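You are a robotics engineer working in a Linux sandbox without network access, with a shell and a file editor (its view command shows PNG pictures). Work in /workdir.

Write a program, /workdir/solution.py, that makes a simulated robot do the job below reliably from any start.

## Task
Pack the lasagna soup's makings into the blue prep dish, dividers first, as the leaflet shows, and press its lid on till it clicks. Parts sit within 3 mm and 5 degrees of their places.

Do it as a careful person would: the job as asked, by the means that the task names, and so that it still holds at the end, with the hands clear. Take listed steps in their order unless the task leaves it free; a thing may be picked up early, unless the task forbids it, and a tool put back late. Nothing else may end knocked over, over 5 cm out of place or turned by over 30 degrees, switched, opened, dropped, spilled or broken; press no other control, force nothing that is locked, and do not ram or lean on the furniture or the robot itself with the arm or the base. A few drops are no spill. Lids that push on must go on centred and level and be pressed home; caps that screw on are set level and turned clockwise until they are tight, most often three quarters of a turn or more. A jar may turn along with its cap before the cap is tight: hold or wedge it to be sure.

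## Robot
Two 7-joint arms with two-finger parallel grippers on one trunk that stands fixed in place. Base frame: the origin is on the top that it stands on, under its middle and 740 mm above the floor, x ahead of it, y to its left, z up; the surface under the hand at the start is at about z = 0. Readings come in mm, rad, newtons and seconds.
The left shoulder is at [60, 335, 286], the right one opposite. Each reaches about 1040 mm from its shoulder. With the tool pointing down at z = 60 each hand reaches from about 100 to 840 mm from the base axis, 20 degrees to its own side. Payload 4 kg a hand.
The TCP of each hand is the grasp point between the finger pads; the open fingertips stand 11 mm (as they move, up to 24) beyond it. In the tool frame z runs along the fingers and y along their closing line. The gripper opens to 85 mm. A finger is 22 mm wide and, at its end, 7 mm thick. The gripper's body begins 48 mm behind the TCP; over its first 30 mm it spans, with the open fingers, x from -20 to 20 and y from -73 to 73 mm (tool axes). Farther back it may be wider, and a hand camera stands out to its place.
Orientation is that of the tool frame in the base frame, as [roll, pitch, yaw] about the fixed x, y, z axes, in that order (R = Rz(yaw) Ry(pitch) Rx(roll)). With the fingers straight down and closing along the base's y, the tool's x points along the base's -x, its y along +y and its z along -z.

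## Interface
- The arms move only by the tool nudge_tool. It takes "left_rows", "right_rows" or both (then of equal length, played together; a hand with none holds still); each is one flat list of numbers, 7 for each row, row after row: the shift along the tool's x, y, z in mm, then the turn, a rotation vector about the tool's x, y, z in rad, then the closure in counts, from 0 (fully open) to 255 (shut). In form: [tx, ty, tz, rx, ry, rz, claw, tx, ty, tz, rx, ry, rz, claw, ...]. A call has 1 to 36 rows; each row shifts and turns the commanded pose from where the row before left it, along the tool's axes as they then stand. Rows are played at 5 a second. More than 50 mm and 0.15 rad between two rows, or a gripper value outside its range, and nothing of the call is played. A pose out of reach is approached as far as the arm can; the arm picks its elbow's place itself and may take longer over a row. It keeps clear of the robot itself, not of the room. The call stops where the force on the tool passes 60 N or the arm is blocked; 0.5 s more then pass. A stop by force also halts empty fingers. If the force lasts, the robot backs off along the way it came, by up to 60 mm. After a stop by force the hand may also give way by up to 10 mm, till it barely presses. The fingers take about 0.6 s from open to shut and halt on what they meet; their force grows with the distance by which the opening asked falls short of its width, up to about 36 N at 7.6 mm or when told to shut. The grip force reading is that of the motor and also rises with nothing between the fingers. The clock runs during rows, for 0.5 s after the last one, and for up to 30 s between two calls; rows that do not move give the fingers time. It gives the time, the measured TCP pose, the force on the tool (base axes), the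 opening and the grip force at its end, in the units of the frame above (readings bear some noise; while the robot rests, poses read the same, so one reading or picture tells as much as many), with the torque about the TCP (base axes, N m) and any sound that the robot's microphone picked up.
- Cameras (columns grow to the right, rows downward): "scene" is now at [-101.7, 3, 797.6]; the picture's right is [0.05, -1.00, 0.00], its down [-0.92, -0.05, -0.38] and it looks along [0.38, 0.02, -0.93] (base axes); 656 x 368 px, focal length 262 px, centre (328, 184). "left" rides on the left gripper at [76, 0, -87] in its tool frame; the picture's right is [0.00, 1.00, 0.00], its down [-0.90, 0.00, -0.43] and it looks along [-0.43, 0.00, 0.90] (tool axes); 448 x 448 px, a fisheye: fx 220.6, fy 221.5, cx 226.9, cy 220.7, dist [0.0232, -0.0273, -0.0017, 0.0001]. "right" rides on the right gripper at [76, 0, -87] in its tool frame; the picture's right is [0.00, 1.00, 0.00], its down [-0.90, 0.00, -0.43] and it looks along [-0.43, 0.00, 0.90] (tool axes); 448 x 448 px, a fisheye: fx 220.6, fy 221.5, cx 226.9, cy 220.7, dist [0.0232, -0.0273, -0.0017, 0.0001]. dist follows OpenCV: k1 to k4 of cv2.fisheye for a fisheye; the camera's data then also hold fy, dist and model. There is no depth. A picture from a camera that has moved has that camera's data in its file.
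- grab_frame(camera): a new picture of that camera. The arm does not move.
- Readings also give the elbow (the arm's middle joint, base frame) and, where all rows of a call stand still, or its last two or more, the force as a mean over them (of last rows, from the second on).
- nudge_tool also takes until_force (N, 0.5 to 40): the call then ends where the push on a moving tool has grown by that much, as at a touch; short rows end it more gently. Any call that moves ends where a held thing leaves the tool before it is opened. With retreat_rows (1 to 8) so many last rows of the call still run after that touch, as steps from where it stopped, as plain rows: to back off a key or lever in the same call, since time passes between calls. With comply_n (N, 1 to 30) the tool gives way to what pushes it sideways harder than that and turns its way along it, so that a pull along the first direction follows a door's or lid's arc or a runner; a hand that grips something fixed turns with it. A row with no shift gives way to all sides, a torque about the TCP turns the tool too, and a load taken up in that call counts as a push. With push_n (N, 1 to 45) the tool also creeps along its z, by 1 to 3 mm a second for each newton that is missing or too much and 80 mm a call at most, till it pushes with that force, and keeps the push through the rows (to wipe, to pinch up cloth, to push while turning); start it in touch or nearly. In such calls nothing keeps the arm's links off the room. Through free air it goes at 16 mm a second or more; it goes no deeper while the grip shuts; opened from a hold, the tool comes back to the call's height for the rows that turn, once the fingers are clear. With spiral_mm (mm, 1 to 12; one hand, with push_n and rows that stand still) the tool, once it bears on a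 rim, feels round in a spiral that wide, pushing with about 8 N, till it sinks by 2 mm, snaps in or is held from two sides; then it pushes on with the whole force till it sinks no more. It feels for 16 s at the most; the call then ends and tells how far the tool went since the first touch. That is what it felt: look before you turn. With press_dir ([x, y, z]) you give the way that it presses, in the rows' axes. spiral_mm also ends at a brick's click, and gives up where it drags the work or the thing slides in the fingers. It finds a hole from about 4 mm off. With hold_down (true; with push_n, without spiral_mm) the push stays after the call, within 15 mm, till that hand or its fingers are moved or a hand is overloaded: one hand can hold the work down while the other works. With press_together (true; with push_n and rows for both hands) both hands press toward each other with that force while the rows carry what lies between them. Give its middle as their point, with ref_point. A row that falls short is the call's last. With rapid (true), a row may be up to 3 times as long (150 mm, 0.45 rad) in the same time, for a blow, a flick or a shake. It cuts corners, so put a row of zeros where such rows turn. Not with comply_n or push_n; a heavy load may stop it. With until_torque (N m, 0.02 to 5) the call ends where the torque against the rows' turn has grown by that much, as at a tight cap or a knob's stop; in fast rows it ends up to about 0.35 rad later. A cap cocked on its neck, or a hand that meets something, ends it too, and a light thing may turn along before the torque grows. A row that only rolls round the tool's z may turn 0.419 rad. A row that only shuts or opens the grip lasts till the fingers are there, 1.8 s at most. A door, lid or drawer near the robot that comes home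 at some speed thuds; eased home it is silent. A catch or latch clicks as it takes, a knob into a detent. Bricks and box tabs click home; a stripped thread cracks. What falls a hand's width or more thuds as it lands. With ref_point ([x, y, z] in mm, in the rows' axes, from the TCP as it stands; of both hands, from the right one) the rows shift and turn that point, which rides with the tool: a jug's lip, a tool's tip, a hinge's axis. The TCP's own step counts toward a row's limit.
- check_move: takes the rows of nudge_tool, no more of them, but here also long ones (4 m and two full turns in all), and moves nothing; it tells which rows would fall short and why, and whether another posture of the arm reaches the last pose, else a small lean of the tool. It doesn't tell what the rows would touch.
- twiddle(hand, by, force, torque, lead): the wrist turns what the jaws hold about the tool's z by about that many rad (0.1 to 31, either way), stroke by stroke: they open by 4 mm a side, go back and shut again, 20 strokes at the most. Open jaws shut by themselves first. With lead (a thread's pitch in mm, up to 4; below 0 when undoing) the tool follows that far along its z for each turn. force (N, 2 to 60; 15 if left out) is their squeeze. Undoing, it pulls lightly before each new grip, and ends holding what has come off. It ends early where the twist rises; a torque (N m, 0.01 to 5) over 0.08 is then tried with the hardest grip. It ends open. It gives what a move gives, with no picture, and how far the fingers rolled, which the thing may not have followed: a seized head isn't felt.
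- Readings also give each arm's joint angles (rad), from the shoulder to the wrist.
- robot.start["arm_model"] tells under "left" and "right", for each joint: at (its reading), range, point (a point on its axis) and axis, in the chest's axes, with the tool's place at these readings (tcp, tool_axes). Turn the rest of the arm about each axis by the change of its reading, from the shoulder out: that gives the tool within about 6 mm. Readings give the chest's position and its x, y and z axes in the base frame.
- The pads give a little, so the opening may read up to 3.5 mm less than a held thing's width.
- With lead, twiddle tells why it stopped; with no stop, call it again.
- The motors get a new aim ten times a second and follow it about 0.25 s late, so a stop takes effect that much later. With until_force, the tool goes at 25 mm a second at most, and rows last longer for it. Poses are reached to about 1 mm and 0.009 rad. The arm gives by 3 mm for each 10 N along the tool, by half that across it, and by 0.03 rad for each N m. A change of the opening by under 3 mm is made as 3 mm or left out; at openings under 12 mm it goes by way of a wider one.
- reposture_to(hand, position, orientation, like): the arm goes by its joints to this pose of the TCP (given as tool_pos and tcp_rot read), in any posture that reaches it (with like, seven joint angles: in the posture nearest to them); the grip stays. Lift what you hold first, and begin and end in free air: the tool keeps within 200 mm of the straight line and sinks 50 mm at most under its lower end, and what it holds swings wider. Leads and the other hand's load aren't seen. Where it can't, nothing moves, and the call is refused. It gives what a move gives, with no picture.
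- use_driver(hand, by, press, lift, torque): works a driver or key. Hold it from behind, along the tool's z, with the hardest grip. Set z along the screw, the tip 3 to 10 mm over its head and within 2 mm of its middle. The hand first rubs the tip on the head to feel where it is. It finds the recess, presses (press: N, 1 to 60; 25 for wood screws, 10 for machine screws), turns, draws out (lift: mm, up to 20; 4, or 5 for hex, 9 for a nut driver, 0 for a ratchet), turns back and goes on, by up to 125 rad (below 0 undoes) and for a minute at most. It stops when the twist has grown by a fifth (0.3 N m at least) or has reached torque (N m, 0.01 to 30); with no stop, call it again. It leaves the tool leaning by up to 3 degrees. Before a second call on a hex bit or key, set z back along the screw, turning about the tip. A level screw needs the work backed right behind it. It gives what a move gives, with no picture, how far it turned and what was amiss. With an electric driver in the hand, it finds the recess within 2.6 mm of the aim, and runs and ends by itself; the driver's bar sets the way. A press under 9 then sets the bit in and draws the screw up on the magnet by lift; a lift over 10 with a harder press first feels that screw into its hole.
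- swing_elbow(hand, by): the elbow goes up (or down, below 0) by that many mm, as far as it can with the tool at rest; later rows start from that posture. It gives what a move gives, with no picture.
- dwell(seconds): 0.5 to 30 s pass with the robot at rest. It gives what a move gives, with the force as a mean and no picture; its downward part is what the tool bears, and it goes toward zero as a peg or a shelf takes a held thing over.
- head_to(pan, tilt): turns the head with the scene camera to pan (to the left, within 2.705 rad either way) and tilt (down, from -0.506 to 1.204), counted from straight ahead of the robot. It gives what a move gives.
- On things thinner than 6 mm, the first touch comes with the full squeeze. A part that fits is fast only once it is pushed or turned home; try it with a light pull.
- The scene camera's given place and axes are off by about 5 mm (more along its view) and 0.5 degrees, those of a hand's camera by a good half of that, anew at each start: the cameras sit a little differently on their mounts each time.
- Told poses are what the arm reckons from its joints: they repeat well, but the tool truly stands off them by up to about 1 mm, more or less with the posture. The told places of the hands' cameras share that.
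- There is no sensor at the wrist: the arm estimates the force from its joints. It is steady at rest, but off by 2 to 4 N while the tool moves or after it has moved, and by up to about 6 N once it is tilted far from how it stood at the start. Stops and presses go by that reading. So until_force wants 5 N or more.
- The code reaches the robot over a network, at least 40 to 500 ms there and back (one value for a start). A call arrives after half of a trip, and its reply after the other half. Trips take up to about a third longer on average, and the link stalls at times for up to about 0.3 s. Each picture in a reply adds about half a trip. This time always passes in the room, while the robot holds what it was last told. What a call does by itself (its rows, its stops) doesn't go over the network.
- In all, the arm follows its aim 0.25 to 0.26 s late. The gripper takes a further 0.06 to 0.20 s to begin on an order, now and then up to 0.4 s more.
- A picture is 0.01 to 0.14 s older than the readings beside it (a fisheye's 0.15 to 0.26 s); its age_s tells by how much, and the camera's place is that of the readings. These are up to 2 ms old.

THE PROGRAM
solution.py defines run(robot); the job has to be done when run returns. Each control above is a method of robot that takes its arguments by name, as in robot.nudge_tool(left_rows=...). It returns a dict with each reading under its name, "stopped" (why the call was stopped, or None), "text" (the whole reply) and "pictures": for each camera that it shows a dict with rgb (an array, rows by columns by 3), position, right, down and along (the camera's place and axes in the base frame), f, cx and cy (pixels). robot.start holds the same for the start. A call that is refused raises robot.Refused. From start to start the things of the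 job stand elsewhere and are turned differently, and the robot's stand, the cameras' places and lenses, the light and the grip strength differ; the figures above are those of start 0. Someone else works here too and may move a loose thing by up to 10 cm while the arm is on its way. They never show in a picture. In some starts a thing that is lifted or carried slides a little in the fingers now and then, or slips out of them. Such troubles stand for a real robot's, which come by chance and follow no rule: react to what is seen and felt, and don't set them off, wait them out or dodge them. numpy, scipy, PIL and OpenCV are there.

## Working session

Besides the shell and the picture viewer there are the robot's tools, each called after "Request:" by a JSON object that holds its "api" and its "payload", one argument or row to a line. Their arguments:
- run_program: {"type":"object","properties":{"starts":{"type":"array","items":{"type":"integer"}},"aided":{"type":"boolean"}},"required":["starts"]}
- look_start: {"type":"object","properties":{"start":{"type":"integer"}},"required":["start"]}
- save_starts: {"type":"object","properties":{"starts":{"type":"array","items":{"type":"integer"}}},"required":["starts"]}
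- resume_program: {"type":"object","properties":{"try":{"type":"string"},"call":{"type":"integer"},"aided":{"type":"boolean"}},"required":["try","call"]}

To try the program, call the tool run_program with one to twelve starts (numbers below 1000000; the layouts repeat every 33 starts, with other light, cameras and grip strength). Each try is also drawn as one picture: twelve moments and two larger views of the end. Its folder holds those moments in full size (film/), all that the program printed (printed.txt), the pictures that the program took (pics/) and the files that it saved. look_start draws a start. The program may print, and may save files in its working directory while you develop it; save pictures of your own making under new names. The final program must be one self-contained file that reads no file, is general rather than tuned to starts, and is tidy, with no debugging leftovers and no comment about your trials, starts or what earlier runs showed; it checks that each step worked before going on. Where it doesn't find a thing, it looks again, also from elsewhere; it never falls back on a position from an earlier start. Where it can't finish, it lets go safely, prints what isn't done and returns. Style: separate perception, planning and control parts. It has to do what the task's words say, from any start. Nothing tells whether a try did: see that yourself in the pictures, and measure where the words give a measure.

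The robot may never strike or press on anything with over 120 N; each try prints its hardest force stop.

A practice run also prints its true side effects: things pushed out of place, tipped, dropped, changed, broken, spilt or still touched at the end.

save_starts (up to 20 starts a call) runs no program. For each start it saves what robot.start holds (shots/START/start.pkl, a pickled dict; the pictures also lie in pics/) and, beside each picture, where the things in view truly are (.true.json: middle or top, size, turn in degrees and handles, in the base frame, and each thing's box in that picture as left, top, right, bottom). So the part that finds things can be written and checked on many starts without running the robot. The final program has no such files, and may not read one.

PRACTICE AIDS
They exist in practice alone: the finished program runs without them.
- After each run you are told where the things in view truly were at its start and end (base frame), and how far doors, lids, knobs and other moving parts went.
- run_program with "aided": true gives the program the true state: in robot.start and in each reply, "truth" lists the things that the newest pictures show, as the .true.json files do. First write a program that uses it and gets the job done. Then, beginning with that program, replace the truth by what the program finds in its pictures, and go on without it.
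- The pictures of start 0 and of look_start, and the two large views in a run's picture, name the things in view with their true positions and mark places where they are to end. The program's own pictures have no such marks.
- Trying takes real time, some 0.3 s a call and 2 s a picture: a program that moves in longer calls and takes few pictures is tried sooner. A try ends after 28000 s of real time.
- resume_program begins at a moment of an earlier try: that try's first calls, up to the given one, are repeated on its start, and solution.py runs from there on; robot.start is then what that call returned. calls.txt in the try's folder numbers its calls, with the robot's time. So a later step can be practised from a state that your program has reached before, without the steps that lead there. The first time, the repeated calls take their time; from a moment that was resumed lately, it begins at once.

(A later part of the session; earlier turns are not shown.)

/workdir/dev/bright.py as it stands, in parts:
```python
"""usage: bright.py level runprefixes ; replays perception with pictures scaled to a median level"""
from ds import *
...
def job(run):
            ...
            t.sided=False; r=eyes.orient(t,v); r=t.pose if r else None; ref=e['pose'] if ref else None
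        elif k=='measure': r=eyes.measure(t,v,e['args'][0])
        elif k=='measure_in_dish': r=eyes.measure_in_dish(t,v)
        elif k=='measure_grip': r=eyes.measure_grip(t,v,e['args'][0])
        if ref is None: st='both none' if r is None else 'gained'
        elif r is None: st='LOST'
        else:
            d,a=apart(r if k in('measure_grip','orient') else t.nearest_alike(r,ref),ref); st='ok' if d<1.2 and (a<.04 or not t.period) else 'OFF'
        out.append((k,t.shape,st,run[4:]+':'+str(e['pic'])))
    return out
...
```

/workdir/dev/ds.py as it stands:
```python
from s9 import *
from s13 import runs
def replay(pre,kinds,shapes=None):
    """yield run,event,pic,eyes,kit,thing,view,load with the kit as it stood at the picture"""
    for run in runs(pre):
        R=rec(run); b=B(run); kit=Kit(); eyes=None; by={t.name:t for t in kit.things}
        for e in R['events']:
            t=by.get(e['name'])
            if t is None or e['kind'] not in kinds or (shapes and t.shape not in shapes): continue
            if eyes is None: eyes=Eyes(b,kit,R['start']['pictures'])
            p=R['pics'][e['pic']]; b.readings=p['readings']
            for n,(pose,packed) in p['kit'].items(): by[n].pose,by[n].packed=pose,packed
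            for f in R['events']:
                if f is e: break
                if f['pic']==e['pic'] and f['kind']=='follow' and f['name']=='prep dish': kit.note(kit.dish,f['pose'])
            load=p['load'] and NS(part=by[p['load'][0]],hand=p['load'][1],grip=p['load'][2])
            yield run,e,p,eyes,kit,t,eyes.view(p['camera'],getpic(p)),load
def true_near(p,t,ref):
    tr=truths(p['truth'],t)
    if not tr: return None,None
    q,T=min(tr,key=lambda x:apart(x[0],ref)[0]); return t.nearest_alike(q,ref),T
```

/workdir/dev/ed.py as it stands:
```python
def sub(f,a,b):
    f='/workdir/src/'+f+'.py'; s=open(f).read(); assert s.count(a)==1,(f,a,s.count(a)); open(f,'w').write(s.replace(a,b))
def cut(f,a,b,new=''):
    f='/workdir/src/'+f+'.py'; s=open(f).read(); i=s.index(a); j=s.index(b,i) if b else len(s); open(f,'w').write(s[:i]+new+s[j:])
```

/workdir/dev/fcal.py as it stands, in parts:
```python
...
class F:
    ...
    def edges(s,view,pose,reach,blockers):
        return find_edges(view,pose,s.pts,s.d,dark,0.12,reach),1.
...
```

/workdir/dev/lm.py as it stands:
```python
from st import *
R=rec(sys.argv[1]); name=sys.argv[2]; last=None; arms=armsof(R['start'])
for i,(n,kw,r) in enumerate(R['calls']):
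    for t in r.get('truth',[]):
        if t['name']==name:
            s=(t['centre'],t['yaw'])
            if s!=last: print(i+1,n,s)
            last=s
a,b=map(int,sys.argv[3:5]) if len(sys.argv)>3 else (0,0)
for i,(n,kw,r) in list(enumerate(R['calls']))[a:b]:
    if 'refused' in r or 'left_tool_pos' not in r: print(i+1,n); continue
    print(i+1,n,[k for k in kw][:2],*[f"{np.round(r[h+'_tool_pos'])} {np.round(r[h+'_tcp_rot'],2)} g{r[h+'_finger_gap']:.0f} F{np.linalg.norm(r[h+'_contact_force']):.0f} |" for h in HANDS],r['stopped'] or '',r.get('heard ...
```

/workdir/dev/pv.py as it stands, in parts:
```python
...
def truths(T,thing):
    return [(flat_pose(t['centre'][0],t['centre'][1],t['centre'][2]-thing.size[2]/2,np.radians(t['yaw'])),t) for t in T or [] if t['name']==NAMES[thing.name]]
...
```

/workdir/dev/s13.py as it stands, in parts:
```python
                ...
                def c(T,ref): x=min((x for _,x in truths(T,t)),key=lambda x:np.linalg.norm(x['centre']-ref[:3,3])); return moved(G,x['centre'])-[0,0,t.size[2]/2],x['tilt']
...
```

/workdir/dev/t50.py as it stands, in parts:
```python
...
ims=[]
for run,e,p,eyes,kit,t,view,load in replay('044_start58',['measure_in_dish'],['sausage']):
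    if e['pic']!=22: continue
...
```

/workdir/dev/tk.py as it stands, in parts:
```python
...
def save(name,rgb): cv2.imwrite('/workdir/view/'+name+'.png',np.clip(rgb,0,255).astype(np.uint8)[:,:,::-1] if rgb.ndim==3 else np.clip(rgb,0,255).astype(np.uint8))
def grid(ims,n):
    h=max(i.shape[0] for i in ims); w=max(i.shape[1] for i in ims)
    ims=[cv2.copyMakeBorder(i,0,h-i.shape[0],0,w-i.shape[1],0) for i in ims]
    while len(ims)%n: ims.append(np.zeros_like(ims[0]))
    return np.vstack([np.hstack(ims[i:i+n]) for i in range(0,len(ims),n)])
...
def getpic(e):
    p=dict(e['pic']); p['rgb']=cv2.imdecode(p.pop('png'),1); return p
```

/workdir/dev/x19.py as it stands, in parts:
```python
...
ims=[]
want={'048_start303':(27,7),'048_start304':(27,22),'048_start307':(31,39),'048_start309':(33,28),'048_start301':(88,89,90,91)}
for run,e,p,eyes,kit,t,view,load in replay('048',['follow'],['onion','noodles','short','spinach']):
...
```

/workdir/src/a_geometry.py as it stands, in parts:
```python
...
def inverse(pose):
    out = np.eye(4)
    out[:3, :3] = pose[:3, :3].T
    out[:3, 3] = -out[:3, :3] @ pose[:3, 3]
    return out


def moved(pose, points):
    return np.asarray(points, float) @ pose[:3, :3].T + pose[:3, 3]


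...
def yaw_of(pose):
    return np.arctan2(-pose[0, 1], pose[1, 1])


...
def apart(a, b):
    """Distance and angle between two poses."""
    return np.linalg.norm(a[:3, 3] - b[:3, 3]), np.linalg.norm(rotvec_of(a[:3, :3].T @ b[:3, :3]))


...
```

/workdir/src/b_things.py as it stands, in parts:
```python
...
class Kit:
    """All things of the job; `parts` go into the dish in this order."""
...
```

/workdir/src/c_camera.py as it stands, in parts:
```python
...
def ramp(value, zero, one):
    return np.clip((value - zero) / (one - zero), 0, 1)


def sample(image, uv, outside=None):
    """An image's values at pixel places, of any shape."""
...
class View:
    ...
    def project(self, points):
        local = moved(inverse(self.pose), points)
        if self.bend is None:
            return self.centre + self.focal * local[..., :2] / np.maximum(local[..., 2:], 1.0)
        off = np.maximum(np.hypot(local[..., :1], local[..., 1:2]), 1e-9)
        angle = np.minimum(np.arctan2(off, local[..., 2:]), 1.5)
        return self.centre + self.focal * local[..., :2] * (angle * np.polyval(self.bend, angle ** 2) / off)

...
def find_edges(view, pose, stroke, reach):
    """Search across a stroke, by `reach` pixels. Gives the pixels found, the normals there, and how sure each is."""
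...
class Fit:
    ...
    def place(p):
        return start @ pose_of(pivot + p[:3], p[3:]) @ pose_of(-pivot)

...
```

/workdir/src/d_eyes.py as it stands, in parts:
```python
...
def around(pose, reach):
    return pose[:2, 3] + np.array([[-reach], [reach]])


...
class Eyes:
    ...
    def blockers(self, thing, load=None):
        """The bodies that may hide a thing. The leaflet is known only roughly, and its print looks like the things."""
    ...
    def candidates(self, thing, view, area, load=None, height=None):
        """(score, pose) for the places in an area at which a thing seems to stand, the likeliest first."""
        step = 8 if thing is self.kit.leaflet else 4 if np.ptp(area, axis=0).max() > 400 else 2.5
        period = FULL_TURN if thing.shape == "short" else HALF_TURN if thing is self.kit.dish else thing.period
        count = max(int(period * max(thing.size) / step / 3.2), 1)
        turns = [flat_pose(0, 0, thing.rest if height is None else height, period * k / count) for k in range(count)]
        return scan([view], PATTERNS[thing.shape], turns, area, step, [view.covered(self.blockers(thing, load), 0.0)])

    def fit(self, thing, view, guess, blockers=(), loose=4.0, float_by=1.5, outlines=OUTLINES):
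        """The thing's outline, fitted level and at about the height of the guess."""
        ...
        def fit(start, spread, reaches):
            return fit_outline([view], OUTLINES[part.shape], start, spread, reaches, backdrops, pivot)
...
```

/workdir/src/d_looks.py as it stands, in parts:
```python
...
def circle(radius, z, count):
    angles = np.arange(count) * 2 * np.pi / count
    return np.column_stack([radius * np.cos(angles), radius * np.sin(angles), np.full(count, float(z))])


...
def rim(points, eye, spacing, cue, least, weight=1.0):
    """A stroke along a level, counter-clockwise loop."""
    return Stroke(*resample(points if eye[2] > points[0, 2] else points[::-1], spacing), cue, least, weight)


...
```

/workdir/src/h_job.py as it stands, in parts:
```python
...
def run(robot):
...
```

```bash
cd /workdir/dev; python - <<'EOF'
s=open('bright.py').read()
s=s.replace("out.append((k,t.shape,st,run[4:]+':'+str(e['pic'])))","out.append((k,t.shape,st,run[9:]+':'+str(e['pic'])+(f' {(inverse(ref)@r)[:3,3].round(1)} {np.degrees(a):.0f}' if st=='OFF' else '')))")
open('bright.py','w').write(s)
EOF
export OMP_NUM_THREADS=1; python bright.py 140 048; echo; python bright.py 0 044 047; echo;  python bright.py 140 044
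```

```text
follow long {'ok': 10, 'OFF': 1} ['307:2 [-117.   -93.3    0. ] 68']
follow noodles {'ok': 10, 'OFF': 2} ['304:22 [-1.2  0.4  3.2] 0', '309:28 [0.4 0.  3.1] 0']
follow onion {'ok': 12, 'OFF': 1} ['303:27 [-0.1  1.2  0. ] 0']
follow sausage {'OFF': 4, 'ok': 23} ['300:12 [-0.  -0.   2.6] 0', '300:17 [-0.1 -0.   2.7] 0', '307:20 [-2.6  0.   5. ] 0', '308:12 [ 0.1 -0.2  2.9] 0']
follow short {'ok': 10, 'gained': 7, 'OFF': 1} ['303:7 [-0.  -1.2  0. ] 0']
follow spinach {'ok': 14, 'both none': 1} []
measure lid {'ok': 11, 'both none': 1} []
measure onion {'ok': 11, 'both none': 1} []
measure spinach {'ok': 11, 'both none': 2} []
measure_grip noodles {'ok': 22, 'OFF': 2} ['303:25 [ 0.5 -0.9 -1.8] 1', '310:24 [ 0.4 -0.6 -1.1] 1']
measure_grip onion {'OFF': 1, 'ok': 21} ['300:30 [-0.8 -0.1  1.6] 0']
measure_grip sausage {'ok': 42, 'OFF': 5} ['305:19 [-0.4 -0.2 -1.4] 2', '305:20 [-1.4 -0.5 -3.1] 4', '307:22 [-0.5  0.1 -1.4] 2', '308:20 [-0.7  0.1 -1.3] 2', '309:20 [ 0.4 -0.   4.5] 4']
measure_in_dish noodles {'ok': 29, 'OFF': 1} ['303:40 [0.  1.3 0. ] 1']

follow sausage {'ok': 26, 'both none': 1, 'OFF': 1} ['56:26 [ 1.1 -0.1  1.1] 0']
measure noodles {'ok': 12, 'both none': 1} []
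measure onion {'both none': 1, 'ok': 12} []
measure spinach {'ok': 12, 'both none': 1} []
measure_in_dish sausage {'ok': 46, 'OFF': 13, 'both none': 1} ['50:39 [0.1 1.6 0. ] 0', '53:16 [-0.6 -1.2  0. ] 0', '53:38 [0.1 1.7 0. ] 1', '54:41 [-0.4  1.3  0. ] 0', '55:41 [ 0.  -2.3  0. ] 0']

follow long {'OFF': 3, 'ok': 8} ['49:2 [ 51.8 -66.4   0. ] 90', '55:2 [ 96.6 -82.9   0. ] 112', '58:2 [ 7.4 -0.2  0. ] 179']
follow noodles {'OFF': 7, 'ok': 6} ['49:25 [-1.3 -0.3  4.4] 0', '52:22 [-0.6  0.1  3.1] 0', '53:23 [1.  0.3 3.8] 0', '54:22 [0.2 0.3 3.3] 0', '54:24 [0.5 0.1 2.7] 0']
follow onion {'ok': 11, 'OFF': 1, 'LOST': 1} ['53:28 [-0.3  1.1  2.7] 0', '58:29']
follow sausage {'ok': 22, 'both none': 1, 'OFF': 2} ['56:26 [ 1.  -0.1  1. ] 0', '58:17 [0.  0.  2.8] 0']
follow short {'ok': 10, 'LOST': 1} ['56:10']
follow spinach {'ok': 11, 'OFF': 1, 'LOST': 1} ['53:33 [ 0.2  0.3 -2.5] 0', '56:46']
measure long {'ok': 10, 'OFF': 1} ['52:3 [-2.3 -0.   0. ] 0']
measure noodles {'ok': 11, 'both none': 1} []
measure onion {'both none': 1, 'ok': 10, 'LOST': 1} ['58:30']
measure spinach {'ok': 11, 'both none': 1} []
measure_grip lid {'ok': 20, 'OFF': 2} ['53:41 [ 1.1 -0.6 -1.7] 4', '58:42 [-3.2 -0.  -4.9] 3']
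measure_grip noodles {'OFF': 5, 'ok': 22} ['49:27 [ 1.   1.5 -3.8] 5', '49:28 [ 0.7  1.7 -3.1] 5', '53:25 [ 0.8  1.3 -1.7] 1', '53:26 [ 0.5  1.2 -1.4] 1', '55:28 [-0.8 -0.3  1.5] 1']
measure_grip sausage {'ok': 43, 'OFF': 6} ['49:15 [-0.4 -0.2  2.3] 0', '49:20 [2.  0.4 2. ] 6', '50:30 [-0.6  0.2  1.4] 1', '52:19 [ 0.7 -0.   2.6] 3', '53:20 [-0.6 -0.1 -1.7] 2']
measure_in_dish long {'ok': 21, 'OFF': 1} ['58:6 [1.8 0.1 0. ] 0']
measure_in_dish sausage {'ok': 41, 'OFF': 13} ['50:39 [0.2 1.6 0. ] 0', '53:16 [-0.6 -1.2  0. ] 0', '53:38 [0.1 1.7 0. ] 1', '54:41 [-0.4  1.3  0. ] 0', '55:41 [ 0.  -2.3  0. ] 0']
orient long {'ok': 10, 'LOST': 1} ['63:2']
```

```bash
cd /workdir/dev; cat > x20.py <<'EOF'
from ds import *
ims=[]
want={'048_start307':(2,),'044_start49':(2,),'044_start55':(2,),'044_start58':(2,29),'044_start63':(2,),'044_start56':(10,46)}
for pre in ('048','044'):
 for run,e,p,eyes,kit,t,view,load in replay(pre,['follow'],['onion','long','short','spinach']):
    if e['pic'] not in want.get(run,()): continue
    R=rec(run); med=np.median([np.median(getpic(p)['rgb'][60:260,100:350,1]) for p in R['pics'][1:] if p['camera']!='scene'])
    pic=dict(getpic(p)); pic['rgb']=np.clip(pic['rgb']*(140/med),0,255).astype(np.uint8); v=eyes.view(p['camera'],pic)
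    q,T=true_near(p,t,t.pose); c=eyes.candidates(t,v,around(t.pose,130)); f=eyes.fit(t,v,q,eyes.blockers(t))
    print(run,e['pic'],t.shape,[(round(s,2),round(apart(x,q)[0]),round(eyes.fit(t,v,x,eyes.blockers(t)).support,2)) for s,x in c[:3]],'sup',round(f.support,2),'last off',round(apart(t.pose,q)[0]),'gain',round(140/med,2))
    ims+=[pic['rgb'][:330]]
save('a',grid(ims,4))
EOF
python x20.py
```

```text
048_start307 2 long [(0.89, 3, 0.53), (0.53, 149, 0.75), (0.53, 67, 0.56)] sup 0.54 last off 8 gain 1.89
044_start49 2 long [(0.71, 15, 0.51), (0.67, 37, 0.53), (0.53, 99, 0.66)] sup 0.55 last off 1 gain 1.65
044_start55 2 long [(0.65, 4, 0.49), (0.62, 40, 0.47), (0.56, 139, 0.66)] sup 0.55 last off 6 gain 1.29
044_start56 10 short [(0.89, 1, 0.55), (0.56, 42, 0.33), (0.55, 43, 0.3)] sup 0.55 last off 3 gain 1.57
044_start56 46 spinach [(0.8, 10, 0.6), (0.13, 116, 0.0), (0.1, 89, 0.0)] sup 0.59 last off 3 gain 1.57
044_start58 2 long [(0.87, 13, 0.49), (0.34, 64, 0.25), (0.34, 81, 0.32)] sup 0.49 last off 7 gain 2.0
044_start58 29 onion [(0.54, 5, 0.3), (0.21, 121, 0.52), (0.15, 118, 0.0)] sup 0.31 last off 8 gain 2.0
044_start63 2 long [(0.86, 3, 0.68), (0.69, 33, 0.56), (0.55, 146, 0.85)] sup 0.72 last off 8 gain 1.44
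```

View /workdir/view/a.png

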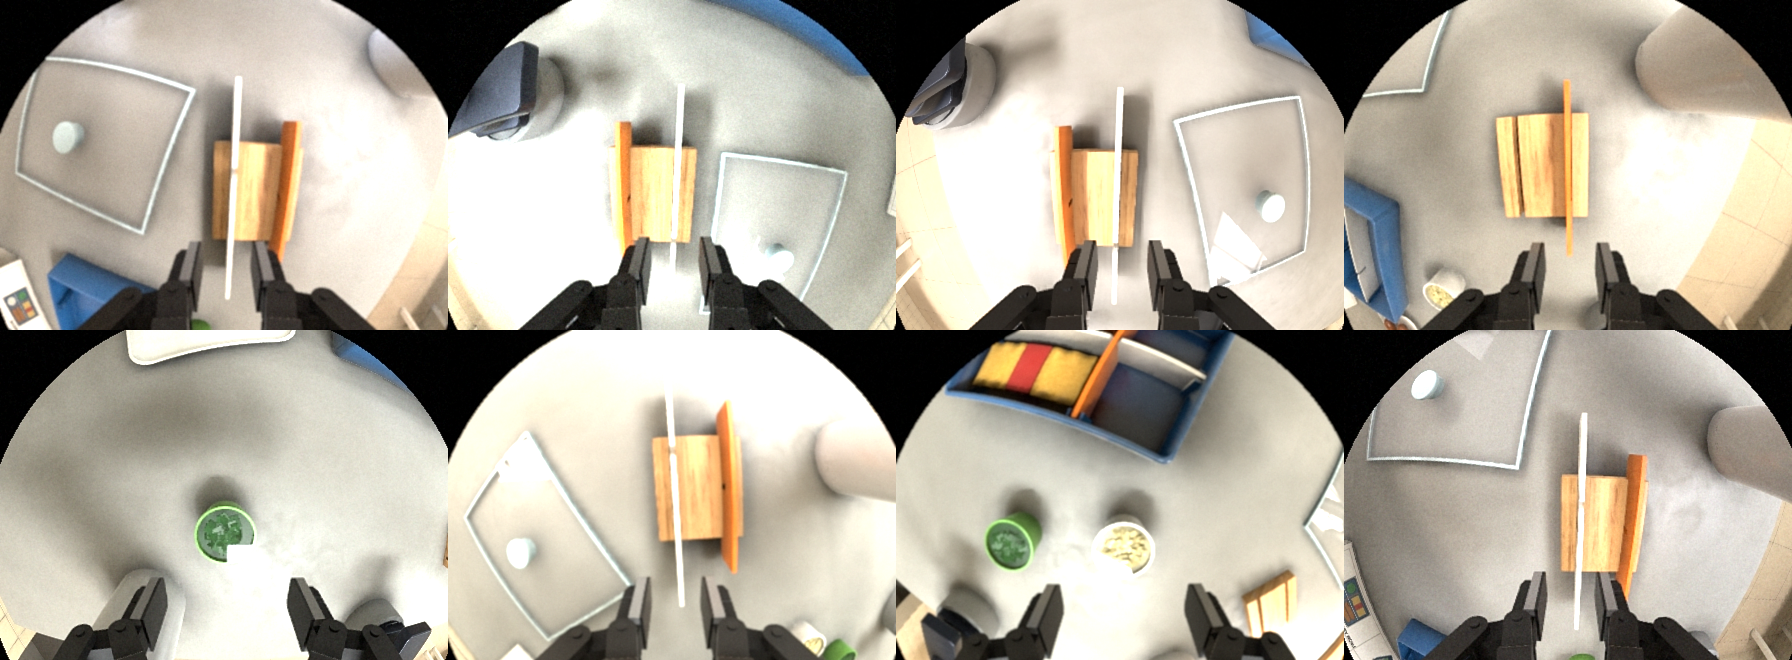

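```bash
cd /workdir/dev; python - <<'EOF'
from ed import sub,cut
sub('d_looks','''    loops = circle(27.5, height, 48), circle(25.5, height, 48)[::-1]
    return [replace(rim(loop, eye, 2, cue, 8), slack=1.3) for loop in loops]
''','''    return [rim(circle(27.5, height, 48), eye, 2, cue, 8), rim(circle(25.5, height, 48)[::-1], eye, 2, cue, 8)]
''')
sub('c_camera','''                    distances = np.linalg.norm(moved(place(params), part.points) - view.eye, axis=1)
                    slack = stroke.slack * view.focal[0] / distances
                    edges.append((view, part.points, *find_edges(view, place(params), part, reach),
                                  np.full(seen.sum(), stroke.weight), np.maximum(slack, 1.2)))
''','''                    found, normals, sure = find_edges(view, place(params), part, reach)
                    distances = np.linalg.norm(moved(place(params), part.points) - view.eye, axis=1)
                    bloom = sample(view.glare, found - 1.5 * normals)  # a glaring patch looks wider than it is
                    slack = np.maximum(stroke.slack * view.focal[0] / distances, 1.2) + bloom
                    edges.append((view, part.points, found, normals, sure, np.full(seen.sum(), stroke.weight), slack))
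''')
EOF
grep -n "self.glare" ../src/c_camera.py; python x20.py; export OMP_NUM_THREADS=1; python bright.py 140 048 044| grep -v measure_grip
```

```text
46:        self.glare = ramp(cv2.GaussianBlur(self.rgb[..., 0], (0, 0), 0.6), 235, 250)
129:        drift -= np.clip(drift, 0, 22 * self.glare)
048_start307 2 long [(0.89, 3, 0.78), (0.53, 149, 0.75), (0.53, 67, 0.56)] sup 0.78 last off 8 gain 1.89
044_start49 2 long [(0.71, 15, 0.67), (0.67, 37, 0.68), (0.53, 99, 0.66)] sup 0.72 last off 1 gain 1.65
044_start55 2 long [(0.65, 4, 0.77), (0.62, 40, 0.7), (0.56, 139, 0.66)] sup 0.8 last off 6 gain 1.29
044_start56 10 short [(0.89, 1, 0.63), (0.56, 42, 0.34), (0.55, 43, 0.31)] sup 0.63 last off 3 gain 1.57
044_start56 46 spinach [(0.8, 10, 0.6), (0.13, 116, 0.0), (0.1, 89, 0.0)] sup 0.59 last off 3 gain 1.57
044_start58 2 long [(0.87, 13, 0.75), (0.34, 64, 0.25), (0.34, 81, 0.48)] sup 0.75 last off 7 gain 2.0
044_start58 29 onion [(0.54, 5, 0.42), (0.21, 121, 0.52), (0.15, 118, 0.0)] sup 0.42 last off 8 gain 2.0
044_start63 2 long [(0.86, 3, 0.9), (0.69, 33, 0.72), (0.55, 146, 0.85)] sup 0.94 last off 8 gain 1.44
follow long {'ok': 21, 'OFF': 1} ['49:2 [15.5 -0.3  0. ] 1']
follow noodles {'ok': 16, 'OFF': 9} ['304:22 [-1.2  0.4  3.2] 0', '309:28 [0.4 0.  3.1] 0', '49:25 [-1.3 -0.3  4.4] 0', '52:22 [-0.6  0.1  3.1] 0', '53:23 [1.  0.3 3.8] 0']
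follow onion {'ok': 23, 'OFF': 2, 'LOST': 1} ['303:27 [-0.1  1.2  0. ] 0', '53:28 [-0.3  1.1  2.7] 0', '58:29']
follow sausage {'OFF': 6, 'ok': 45, 'both none': 1} ['300:12 [-0.  -0.   2.6] 0', '300:17 [-0.1 -0.   2.7] 0', '307:20 [-2.6  0.   5. ] 0', '308:12 [ 0.1 -0.2  2.9] 0', '56:26 [ 1.  -0.1  1. ] 0']
follow short {'ok': 21, 'gained': 7, 'OFF': 1} ['303:7 [-0.  -1.2  0. ] 0']
follow spinach {'ok': 25, 'both none': 1, 'OFF': 1, 'LOST': 1} ['53:33 [ 0.2  0.3 -2.5] 0', '56:46']
measure lid {'ok': 22, 'both none': 1} []
measure long {'ok': 21, 'OFF': 1} ['52:3 [-2.3 -0.   0. ] 0']
measure noodles {'ok': 23, 'both none': 1} []
measure onion {'ok': 21, 'both none': 2, 'LOST': 1} ['58:30']
measure spinach {'ok': 22, 'both none': 3} []
measure_in_dish long {'ok': 45, 'OFF': 1} ['58:6 [1.8 0.1 0. ] 0']
measure_in_dish noodles {'ok': 54, 'OFF': 1} ['303:40 [0.  1.3 0. ] 1']
measure_in_dish sausage {'ok': 93, 'OFF': 13} ['50:39 [0.2 1.6 0. ] 0', '53:16 [-0.6 -1.2  0. ] 0', '53:38 [0.1 1.7 0. ] 1', '54:41 [-0.4  1.3  0. ] 0', '55:41 [ 0.  -2.3  0. ] 0']
orient long {'ok': 21, 'LOST': 1} ['63:2']
```

```bash
cd /workdir/dev; python - <<'EOF'
from ed import sub,cut
sub('c_camera','''235, 250)
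''','''235, 250)
        self.blank = cv2.erode(ramp(self.rgb.min(-1), 235, 250), np.ones((7, 7), np.uint8))
''')
sub('c_camera','''        """Which of the points lie in the picture with neither the robot nor a blocker in front of them."""
        seen = sample(self.usable.astype(np.float32), (self.project(points) - 1) / 3, 0.0) > 0.9
''','''        """Which of the points lie in the picture, hidden neither by the robot, nor by a blocker, nor by white glare."""
        uv = self.project(points)
        seen = (sample(self.usable.astype(np.float32), (uv - 1) / 3, 0.0) > 0.9) & (sample(self.blank, uv) < 0.5)
''')
EOF
python x20.py; export OMP_NUM_THREADS=1; python bright.py 140 048 044| grep  "LOST\|long\|spinach"; echo;  python bright.py 0 048 044
```

```text
048_start307 2 long [(0.89, 3, 0.78), (0.53, 149, 0.75), (0.53, 67, 0.56)] sup 0.78 last off 8 gain 1.89
044_start49 2 long [(0.71, 15, 0.8), (0.67, 37, 0.73), (0.53, 99, 0.66)] sup 0.84 last off 1 gain 1.65
044_start55 2 long [(0.65, 4, 0.77), (0.62, 40, 0.7), (0.56, 139, 0.66)] sup 0.8 last off 6 gain 1.29
044_start56 10 short [(0.89, 1, 0.63), (0.56, 42, 0.34), (0.55, 43, 0.31)] sup 0.63 last off 3 gain 1.57
044_start56 46 spinach [(0.8, 10, 0.67), (0.13, 116, 0.0), (0.1, 89, 0.0)] sup 0.67 last off 3 gain 1.57
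044_start58 2 long [(0.87, 13, 0.84), (0.34, 64, 0.25), (0.34, 81, 0.72)] sup 0.84 last off 7 gain 2.0
044_start58 29 onion [(0.54, 5, 0.54), (0.21, 121, 0.52), (0.15, 118, 0.0)] sup 0.55 last off 8 gain 2.0
044_start63 2 long [(0.86, 3, 0.9), (0.69, 33, 0.72), (0.55, 146, 0.85)] sup 0.94 last off 8 gain 1.44
follow long {'ok': 21, 'OFF': 1} ['49:2 [10.5 -0.6  0. ] 0']
follow onion {'ok': 23, 'OFF': 2, 'LOST': 1} ['303:27 [-0.1  1.2  0. ] 0', '53:28 [-0.3  1.1  2.7] 0', '58:29']
follow spinach {'ok': 26, 'both none': 1, 'OFF': 1} ['53:33 [ 0.2  0.3 -2.5] 0']
measure long {'ok': 21, 'OFF': 1} ['52:3 [-2.3 -0.   0. ] 0']
measure onion {'ok': 21, 'both none': 2, 'LOST': 1} ['58:30']
measure spinach {'ok': 22, 'both none': 3} []
measure_in_dish long {'ok': 45, 'OFF': 1} ['58:6 [1.8 0.1 0. ] 0']
orient long {'ok': 21, 'LOST': 1} ['63:2']

follow sausage {'ok': 49, 'OFF': 2, 'both none': 1} ['307:20 [-2.6  0.   5. ] 0', '56:26 [ 1.1 -0.1  1.1] 0']
follow short {'ok': 22, 'gained': 7} []
follow spinach {'ok': 27, 'both none': 1} []
measure lid {'ok': 22, 'both none': 1} []
measure noodles {'ok': 23, 'both none': 1} []
measure onion {'ok': 22, 'both none': 2} []
measure spinach {'ok': 22, 'both none': 3} []
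measure_grip lid {'ok': 43, 'OFF': 1} ['53:41 [ 1.3 -0.3 -0.7] 1']
measure_grip noodles {'ok': 50, 'OFF': 1} ['52:24 [ 0.2  0.5 -1.4] 1']
measure_in_dish sausage {'ok': 93, 'OFF': 13} ['50:39 [0.1 1.6 0. ] 0', '53:16 [-0.6 -1.2  0. ] 0', '53:38 [0.1 1.7 0. ] 1', '54:41 [-0.4  1.3  0. ] 0', '55:41 [ 0.  -2.3  0. ] 0']
```

```bash
cd /workdir/dev; cat > x21.py <<'EOF'
from ds import *
np.set_printoptions(precision=1,suppress=True,linewidth=190)
for run in sys.argv[1:]:
  R=rec(run); by={t.name:t for t in Kit().things}
  for e in R['events']:
    if e['kind']=='measure_in_dish' and e['result'] is not None and 'divider' not in e['name']:
        p=R['pics'][e['pic']]; t=by[e['name']]; D=truths(p['truth'],by['prep dish'])[0][0]; q,T=true_near(p,t,e['result']); d=e['state']['prep dish'][0]
        print(run,e['pic'],e['name'],'meas',(inverse(d)@e['result'])[:2,3]-t.place[:2,3],'true',(inverse(D)@q)[:2,3]-t.place[:2,3],'dish err',(inverse(D)@d)[:2,3],np.degrees(yaw_of(inverse(D)@d)).round(1))
EOF
python x21.py 048_start300 048_start307; python lm.py 048_start307 leaflet
```

```text
048_start300 16 first sausage meas [2.2 0.1] true [1.6 1.1] dish err [0.6 0.4] 0.3
048_start300 21 second sausage meas [ 2.9 -0.1] true [ 2.1 -0.1] dish err [0.5 0.4] 0.3
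048_start300 22 second sausage meas [0.5 0.2] true [0.1 0.1] dish err [0.3 1. ] 0.1
048_start300 27 noodle bundle meas [ 0.9 -2. ] true [ 0.6 -2.3] dish err [-0.4 -0.3] 0.1
048_start300 32 onion tub meas [-1.3  1.7] true [-1.5  1.3] dish err [-0.6 -0.1] -0.0
048_start300 37 spinach tub meas [-0.4  0.5] true [-0.5  0.7] dish err [-0.8  1.2] 0.2
048_start300 38 first sausage meas [1.7 0.4] true [1.6 1.1] dish err [-0.9  0.8] 0.1
048_start300 38 second sausage meas [0.5 0. ] true [0.1 0.1] dish err [-0.9  0.8] 0.1
048_start300 38 noodle bundle meas [ 1.3 -1.6] true [ 0.6 -2.3] dish err [-0.9  0.8] 0.1
048_start300 38 onion tub meas [-1.3  0.8] true [-1.5  1.3] dish err [-0.9  0.8] 0.1
048_start300 38 spinach tub meas [-0.6  0.6] true [-0.5  0.7] dish err [-0.9  0.8] 0.1
048_start307 18 first sausage meas [ 0.4 -1. ] true [ 0.  -0.3] dish err [-0.2 -0.6] -0.4
048_start307 24 second sausage meas [-1.2 -0.4] true [-0.9 -0. ] dish err [ 1. -2.] -0.3
048_start307 29 noodle bundle meas [ 1.2 -2.3] true [ 2.1 -2.6] dish err [ 1.4 -2.3] -0.1
048_start307 30 noodle bundle meas [ 0.8 -1. ] true [ 0.9 -1.8] dish err [-0.2 -2. ] -0.1
048_start307 38 onion tub meas [-0.2  0.1] true [ 0.3 -1.3] dish err [ 0.4 -2.6] -0.0
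048_start307 43 spinach tub meas [0.1 0.1] true [-0.4 -0.8] dish err [-1.  -1.7] 0.0
048_start307 44 first sausage meas [ 0.5 -0.4] true [ 0.  -0.3] dish err [-0.1 -2.2] 0.0
048_start307 44 second sausage meas [-0.1 -0. ] true [-0.9 -0. ] dish err [-0.1 -2.2] 0.0
048_start307 44 noodle bundle meas [ 1.1 -1.1] true [ 0.9 -1.8] dish err [-0.1 -2.2] 0.0
048_start307 44 onion tub meas [-0.  -0.9] true [ 0.3 -1.3] dish err [-0.1 -2.2] 0.0
048_start307 44 spinach tub meas [-0.9  0.1] true [-0.4 -0.8] dish err [-0.1 -2.2] 0.0
1 reposture_to ([663.0, -291.0, 133.0], 179.0)
114 nudge_tool ([665.0, -298.0, 133.0], -179.0)
```

```bash
cd /workdir/dev; grep -h "drag onion\|drag spinach" ../runs/0[34]*/printed.txt | head -20; python lm.py 048_start307 leaflet 58 122 | cut -c1-200
```

```text
  > drag spinach tub by [-2.2 -3.2] yaw 45 wall 0 call 292
  > drag onion tub by [ 3. -6.] yaw -16 wall 0 call 349
  > drag onion tub by [-0. -3.] yaw -90 wall 0 call 370
  > drag onion tub by [ 0. -3.] yaw -90 wall 0 call 391
  > drag onion tub by [-0. -3.] yaw -89 wall 0 call 412
  > drag onion tub by [0. 0.] yaw -89 wall 0 call 433
  > drag onion tub by [-0. -0.] yaw -89 wall 0 call 454
  > drag onion tub by [-0.  0.] yaw -89 wall 0 call 475
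  > drag onion tub by [-0. -0.] yaw -89 wall 0 call 496
  > drag onion tub by [-0.  0.] yaw -89 wall 0 call 517
  > drag onion tub by [  6.1 -14.8] yaw 90 wall 0 call 316
  > drag onion tub by [-2.8 -2.8] yaw -90 wall 0 call 337
  > drag onion tub by [-7.4 -3.1] yaw -88 wall 0 call 358
  > drag onion tub by [3.1 7.4] yaw 90 wall 0 call 379
  > drag onion tub by [3.1 7.4] yaw 89 wall 0 call 400
  > drag onion tub by [3.1 7.4] yaw 89 wall 0 call 421
  > drag onion tub by [3.1 7.4] yaw 89 wall 0 call 442
  > drag onion tub by [3.1 7.4] yaw 89 wall 0 call 463
  > drag onion tub by [3.1 7.4] yaw 89 wall 0 call 484
  > drag spinach tub by [-3.1 -7.4] yaw -17 wall 0 call 359
1 reposture_to ([663.0, -291.0, 133.0], 179.0)
114 nudge_tool ([665.0, -298.0, 133.0], -179.0)
59 nudge_tool ['right_rows'] [410. 258. 926.] [-1.92  1.   -2.07] g85 F2 | [486. -22. 133.] [ 3.14 -0.    1.38] g85 F1 |  
60 grab_frame
61 nudge_tool ['right_rows'] [410. 258. 926.] [-1.92  1.   -2.07] g85 F2 | [486. -22. 135.] [ 3.14 -0.    1.38] g85 F2 |  
62 reposture_to ['hand', 'position'] [410. 258. 926.] [-1.92  1.   -2.07] g85 F2 | [756. -99. 139.] [-2.79  0.   -0.49] g85 F1 |  
63 nudge_tool ['right_rows'] [410. 258. 926.] [-1.92  1.   -2.07] g85 F2 | [756. -98. 139.] [-2.79  0.   -0.49] g46 F1 |  
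64 dwell ['seconds'] [410. 258. 926.] [-1.92  1.   -2.07] g85 F2 | [756. -98. 139.] [-2.79  0.   -0.49] g46 F1 |  
65 grab_frame
66 reposture_to ['hand', 'position'] [410. 258. 926.] [-1.92  1.   -2.07] g85 F2 | [735. -88. 136.] [-2.79  0.   -0.51] g46 F1 |  
67 dwell ['seconds'] [410. 258. 926.] [-1.92  1.   -2.07] g85 F2 | [735. -88. 136.] [-2.79  0.   -0.51] g46 F1 |  
68 grab_frame
69 nudge_tool ['right_rows'] [410. 258. 926.] [-1.92  1.   -2.07] g85 F2 | [741. -76. 101.] [-2.79  0.   -0.51] g46 F2 |  
70 nudge_tool ['right_rows', 'until_force'] [410. 258. 926.] [-1.92  1.   -2.07] g85 F2 | [753. -56.  35.] [-2.79  0.   -0.51] g46 F2 |  
71 nudge_tool ['right_rows'] [410. 258. 926.] [-1.92  1.   -2.07] g85 F2 | [753. -56.  35.] [-2.79  0.   -0.51] g26 F2 |  
72 nudge_tool ['right_rows'] [410. 258. 926.] [-1.92  1.   -2.07] g85 F2 | [753. -56. 175.] [-2.79  0.   -0.51] g26 F2 |  
73 reposture_to ['hand', 'position'] [410. 258. 926.] [-1.92  1.   -2.07] g85 F3 | [ 410. -156.  135.] [-2.8  0.  -0. ] g26 F1 |  
74 nudge_tool ['right_rows'] [410. 258. 926.] [-1.92  1.   -2.07] g85 F3 | [ 410. -156.  135.] [-2.8  0.  -0. ] g26 F1 |  
75 nudge_tool ['right_rows', 'until_force'] [410. 258. 926.] [-1.92  1.   -2.07] g85 F3 | [ 410. -155.   30.] [-2.8  0.  -0. ] g26 F4 |  
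76 nudge_tool ['right_rows'] [410. 258. 926.] [-1.92  1.   -2.07] g85 F2 | [ 410. -155.   29.] [-2.8  0.  -0. ] g30 F3 |  
77 nudge_tool ['right_rows'] [410. 258. 926.] [-1.92  1.   -2.07] g85 F3 | [ 410. -156.  136.] [-2.8  0.  -0. ] g30 F2 |  
78 reposture_to ['hand', 'position'] [410. 258. 926.] [-1.92  1.   -2.07] g85 F2 | [ 410. -150.  136.] [3.14 0.   0.  ] g30 F2 |  
79 nudge_tool ['right_rows'] [410. 258. 926.] [-1.92  1.   -2.07] g85 F2 | [ 410. -150.  136.] [ 3.14  0.   -0.  ] g40 F1 |  
80 check_move
81 dwell ['seconds'] [410. 258. 926.] [-1.92  1.   -2.07] g85 F2 | [ 410. -150.  136.] [ 3.14  0.   -0.  ] g40 F1 |  
82 grab_frame
83 nudge_tool ['right_rows'] [410. 258. 926.] [-1.92  1.   -2.07] g85 F2 | [ 410. -148.  136.] [ 3.14  0.   -0.01] g40 F1 |  
84 nudge_tool ['right_rows', 'until_force'] [410. 258. 926.] [-1.92  1.   -2.07] g85 F2 | [ 410. -149.   42.] [ 3.14  0.   -0.01] g40 F2 |  
85 grab_frame
86 nudge_tool ['right_rows'] [410. 258. 926.] [-1.92  1.   -2.07] g85 F2 | [ 410. -149.   42.] [ 3.14  0.   -0.01] g24 F2 |  
87 nudge_tool ['right_rows'] [410. 258. 926.] [-1.92  1.   -2.07] g85 F2 | [ 410. -149.  136.] [ 3.14  0.   -0.01] g24 F2 |  
88 reposture_to ['hand', 'position'] [410. 258. 926.] [-1.92  1.   -2.07] g85 F2 | [554. -59. 135.] [ 3.14  0.1  -0.2 ] g24 F2 |  
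89 dwell ['seconds'] [410. 258. 926.] [-1.92  1.   -2.07] g85 F2 | [554. -58. 135.] [ 3.14  0.1  -0.2 ] g24 F2 |  
90 grab_frame
91 nudge_tool ['right_rows'] [410. 258. 926.] [-1.92  1.   -2.07] g85 F2 | [552. -59. 135.] [ 3.14  0.1  -0.2 ] g24 F3 |  
92 nudge_tool ['right_rows', 'until_force'] [410. 258. 926.] [-1.92  1.   -2.07] g85 F2 | [552. -58. 110.] [ 3.14  0.1  -0.2 ] g24 F3 |  
93 dwell ['seconds'] [410. 258. 926.] [-1.92  1.   -2.07] g85 F2 | [552. -58. 110.] [ 3.14  0.1  -0.2 ] g24 F3 |  
94 grab_frame
95 nudge_tool ['right_rows'] [410. 258. 926.] [-1.92  1.   -2.07] g85 F2 | [552. -58. 110.] [ 3.14  0.1  -0.2 ] g24 F3 |  
96 nudge_tool ['right_rows', 'until_force'] [410. 258. 926.] [-1.92  1.   -2.07] g85 F2 | [552. -58.  84.] [ 3.14  0.1  -0.2 ] g24 F2 |  
97 nudge_tool ['right_rows'] [410. 258. 926.] [-1.92  1.   -2.07] g85 F2 | [552. -58.  84.] [ 3.14  0.1  -0.2 ] g28 F2 |  
98 nudge_tool ['right_rows'] [410. 258. 926.] [-1.92  1.   -2.07] g85 F2 | [552. -58. 135.] [ 3.14  0.1  -0.2 ] g28 F1 |  
99 nudge_tool ['right_rows'] [410. 258. 926.] [-1.92  1.   -2.07] g85 F2 | [552. -58. 135.] [ 3.14  0.1  -0.2 ] g85 F1 |  
100 grab_frame
101 reposture_to ['hand', 'position'] [410. 258. 926.] [-1.92  1.   -2.07] g85 F2 | [ 632. -119.  547.] [-2.69 -0.49 -0.42] g85 F1 |  
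102 reposture_to ['hand', 'position'] [410. 258. 926.] [-1.92  1.   -2.07] g85 F2 | [ 410. -258.  927.] [-1.87 -0.91 -1.13] g85 F3 |  
103 reposture_to ['hand', 'position'] [707. 115. 603.] [-2.31 -0.21 -1.7 ] g85 F3 | [ 410. -257.  926.] [-1.87 -0.91 -1.13] g85 F3 |  
104 reposture_to ['hand', 'position'] [744.  10. 141.] [-3.14 -0.3  -0.43] g85 F4 | [ 410. -257.  926.] [-1.87 -0.91 -1.13] g85 F2 |  
105 nudge_tool ['left_rows'] [744.  10. 141.] [-3.14 -0.3  -0.43] g46 F4 | [ 410. -257.  926.] [-1.87 -0.91 -1.13] g85 F3 |  
106 dwell ['seconds'] [744.  10. 141.] [-3.14 -0.3  -0.43] g46 F4 | [ 410. -257.  926.] [-1.87 -0.91 -1.13] g85 F2 |  
107 grab_frame
108 nudge_tool ['left_rows'] [754.   6. 103.] [-3.14 -0.3  -0.43] g46 F2 | [ 410. -257.  926.] [-1.87 -0.91 -1.13] g85 F2 |  
109 nudge_tool ['left_rows', 'until_force'] [773.  -2.  36.] [-3.14 -0.3  -0.43] g46 F3 | [ 410. -257.  926.] [-1.87 -0.91 -1.13] g85 F3 |  
110 nudge_tool ['left_rows'] [773.  -2.  36.] [-3.14 -0.3  -0.43] g27 F3 | [ 410. -257.  926.] [-1.87 -0.91 -1.13] g85 F3 |  
111 nudge_tool ['left_rows'] [773.  -2. 175.] [-3.14 -0.3  -0.42] g27 F4 | [ 410. -257.  926.] [-1.87 -0.91 -1.13] g85 F2 |  
112 reposture_to ['hand', 'position'] [ 470. -145.  135.] [-3.14 -0.3  -1.57] g27 F4 | [ 410. -257.  926.] [-1.87 -0.91 -1.13] g85 F3 |  
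113 nudge_tool ['left_rows'] [ 470. -145.  135.] [-3.14 -0.3  -1.57] g27 F4 | [ 410. -257.  926.] [-1.87 -0.91 -1.13] g85 F3 |  
114 nudge_tool ['left_rows', 'until_force'] [ 470. -146.   33.] [-3.14 -0.3  -1.57] g27 F8 | [ 410. -257.  926.] [-1.87 -0.91 -1.13] g85 F3 |  
115 nudge_tool ['left_rows'] [ 470. -146.   33.] [-3.14 -0.3  -1.57] g31 F3 | [ 410. -257.  926.] [-1.87 -0.91 -1.13] g85 F3 |  
116 nudge_tool ['left_rows'] [ 470. -145.  135.] [-3.14 -0.3  -1.57] g31 F1 | [ 410. -257.  926.] [-1.87 -0.91 -1.13] g85 F3 |  
117 reposture_to ['hand', 'position'] [ 469. -150.  135.] [ 3.14 -0.   -1.57] g31 F1 | [ 411. -257.  926.] [-1.87 -0.91 -1.13] g85 F3 |  
118 nudge_tool ['left_rows'] [ 470. -150.  135.] [ 3.14 -0.   -1.57] g39 F1 | [ 410. -257.  926.] [-1.87 -0.91 -1.13] g85 F3 |  
119 check_move
120 dwell ['seconds'] [ 470. -150.  135.] [ 3.14 -0.   -1.57] g39 F1 | [ 410. -257.  926.] [-1.87 -0.91 -1.13] g85 F3 |  
121 grab_frame
122 nudge_tool ['left_rows'] [ 471. -150.  135.] [ 3.14 -0.   -1.57] g39 F2 | [ 410. -257.  926.] [-1.87 -0.91 -1.13] g85 F3 |  
```

View /workdir/runs/048_start307/film.png

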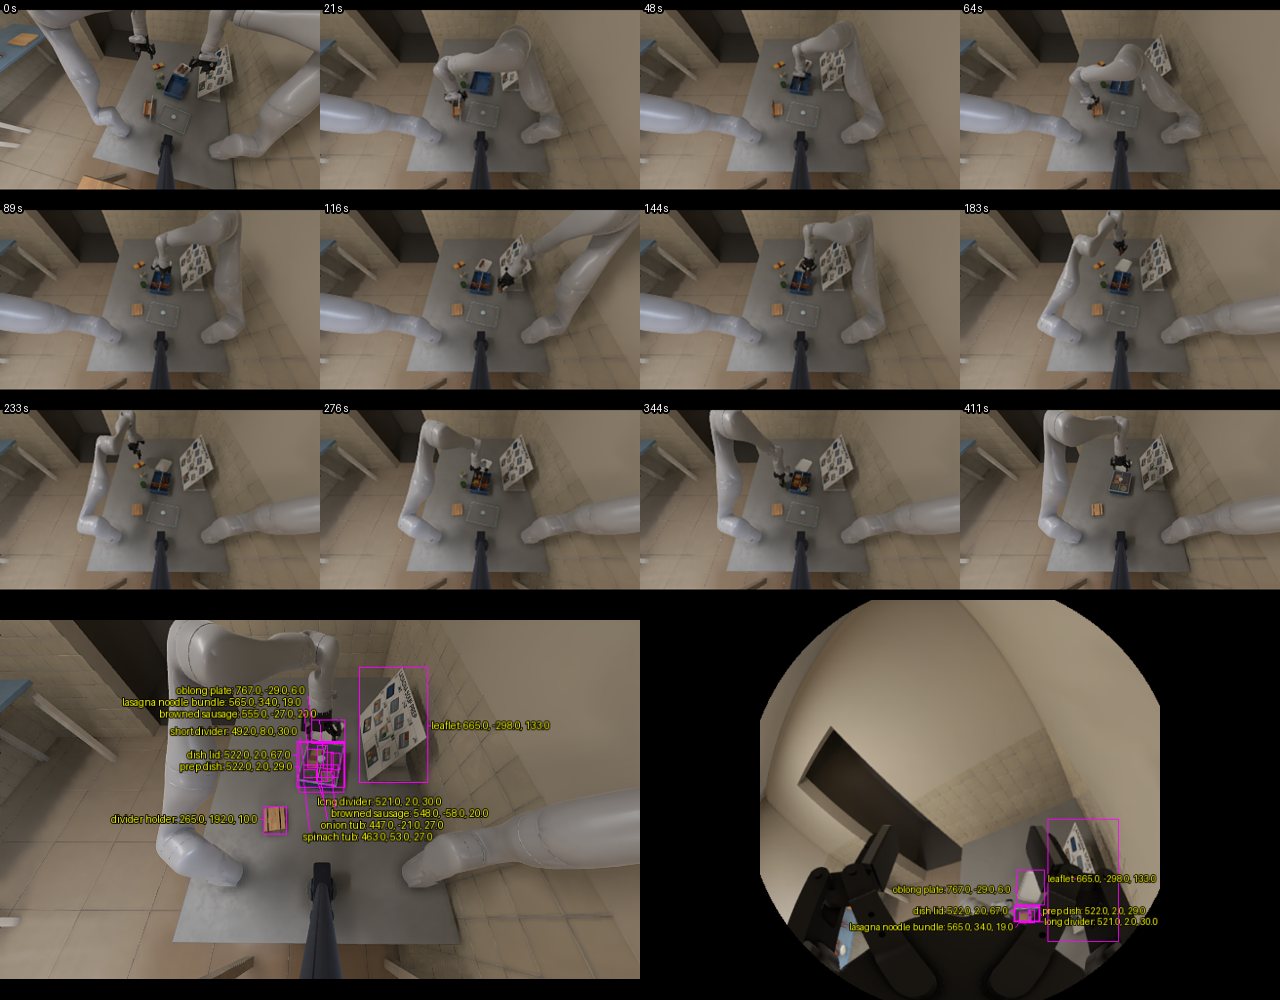

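```bash
cd /workdir; ls; wc -l src/*.py; awk 'length>120' src/*.py; cat dev/mk.sh; ls runs 2>/dev/null | tail -5
```

```text
dev
pics
runs
shots
solution.py
src
src_old1
src_old2
src_old3
start0
view
   157 src/a_geometry.py
   162 src/b_things.py
   310 src/c_camera.py
   274 src/d_eyes.py
   236 src/d_looks.py
   115 src/e_arm.py
   369 src/f_plan.py
   122 src/g_control.py
   518 src/h_job.py
  2263 total
#!/bin/bash
# usage: mk.sh [extra dev files...]  (no args: with recorder;  "final": clean)
cd /workdir
S="src/a_geometry.py src/b_things.py src/c_camera.py src/d_looks.py src/d_eyes.py src/e_arm.py src/f_plan.py src/g_control.py src/h_job.py"
if [ "$1" = final ]; then cat $S > solution.py; else cat $S dev/rec.py "$@" > solution.py; fi
python -c "import ast,sys; ast.parse(open('solution.py').read())" && python -m pyflakes solution.py 2>/dev/null | head; wc -l solution.py
048_start306
048_start307
048_start308
048_start309
048_start310
```

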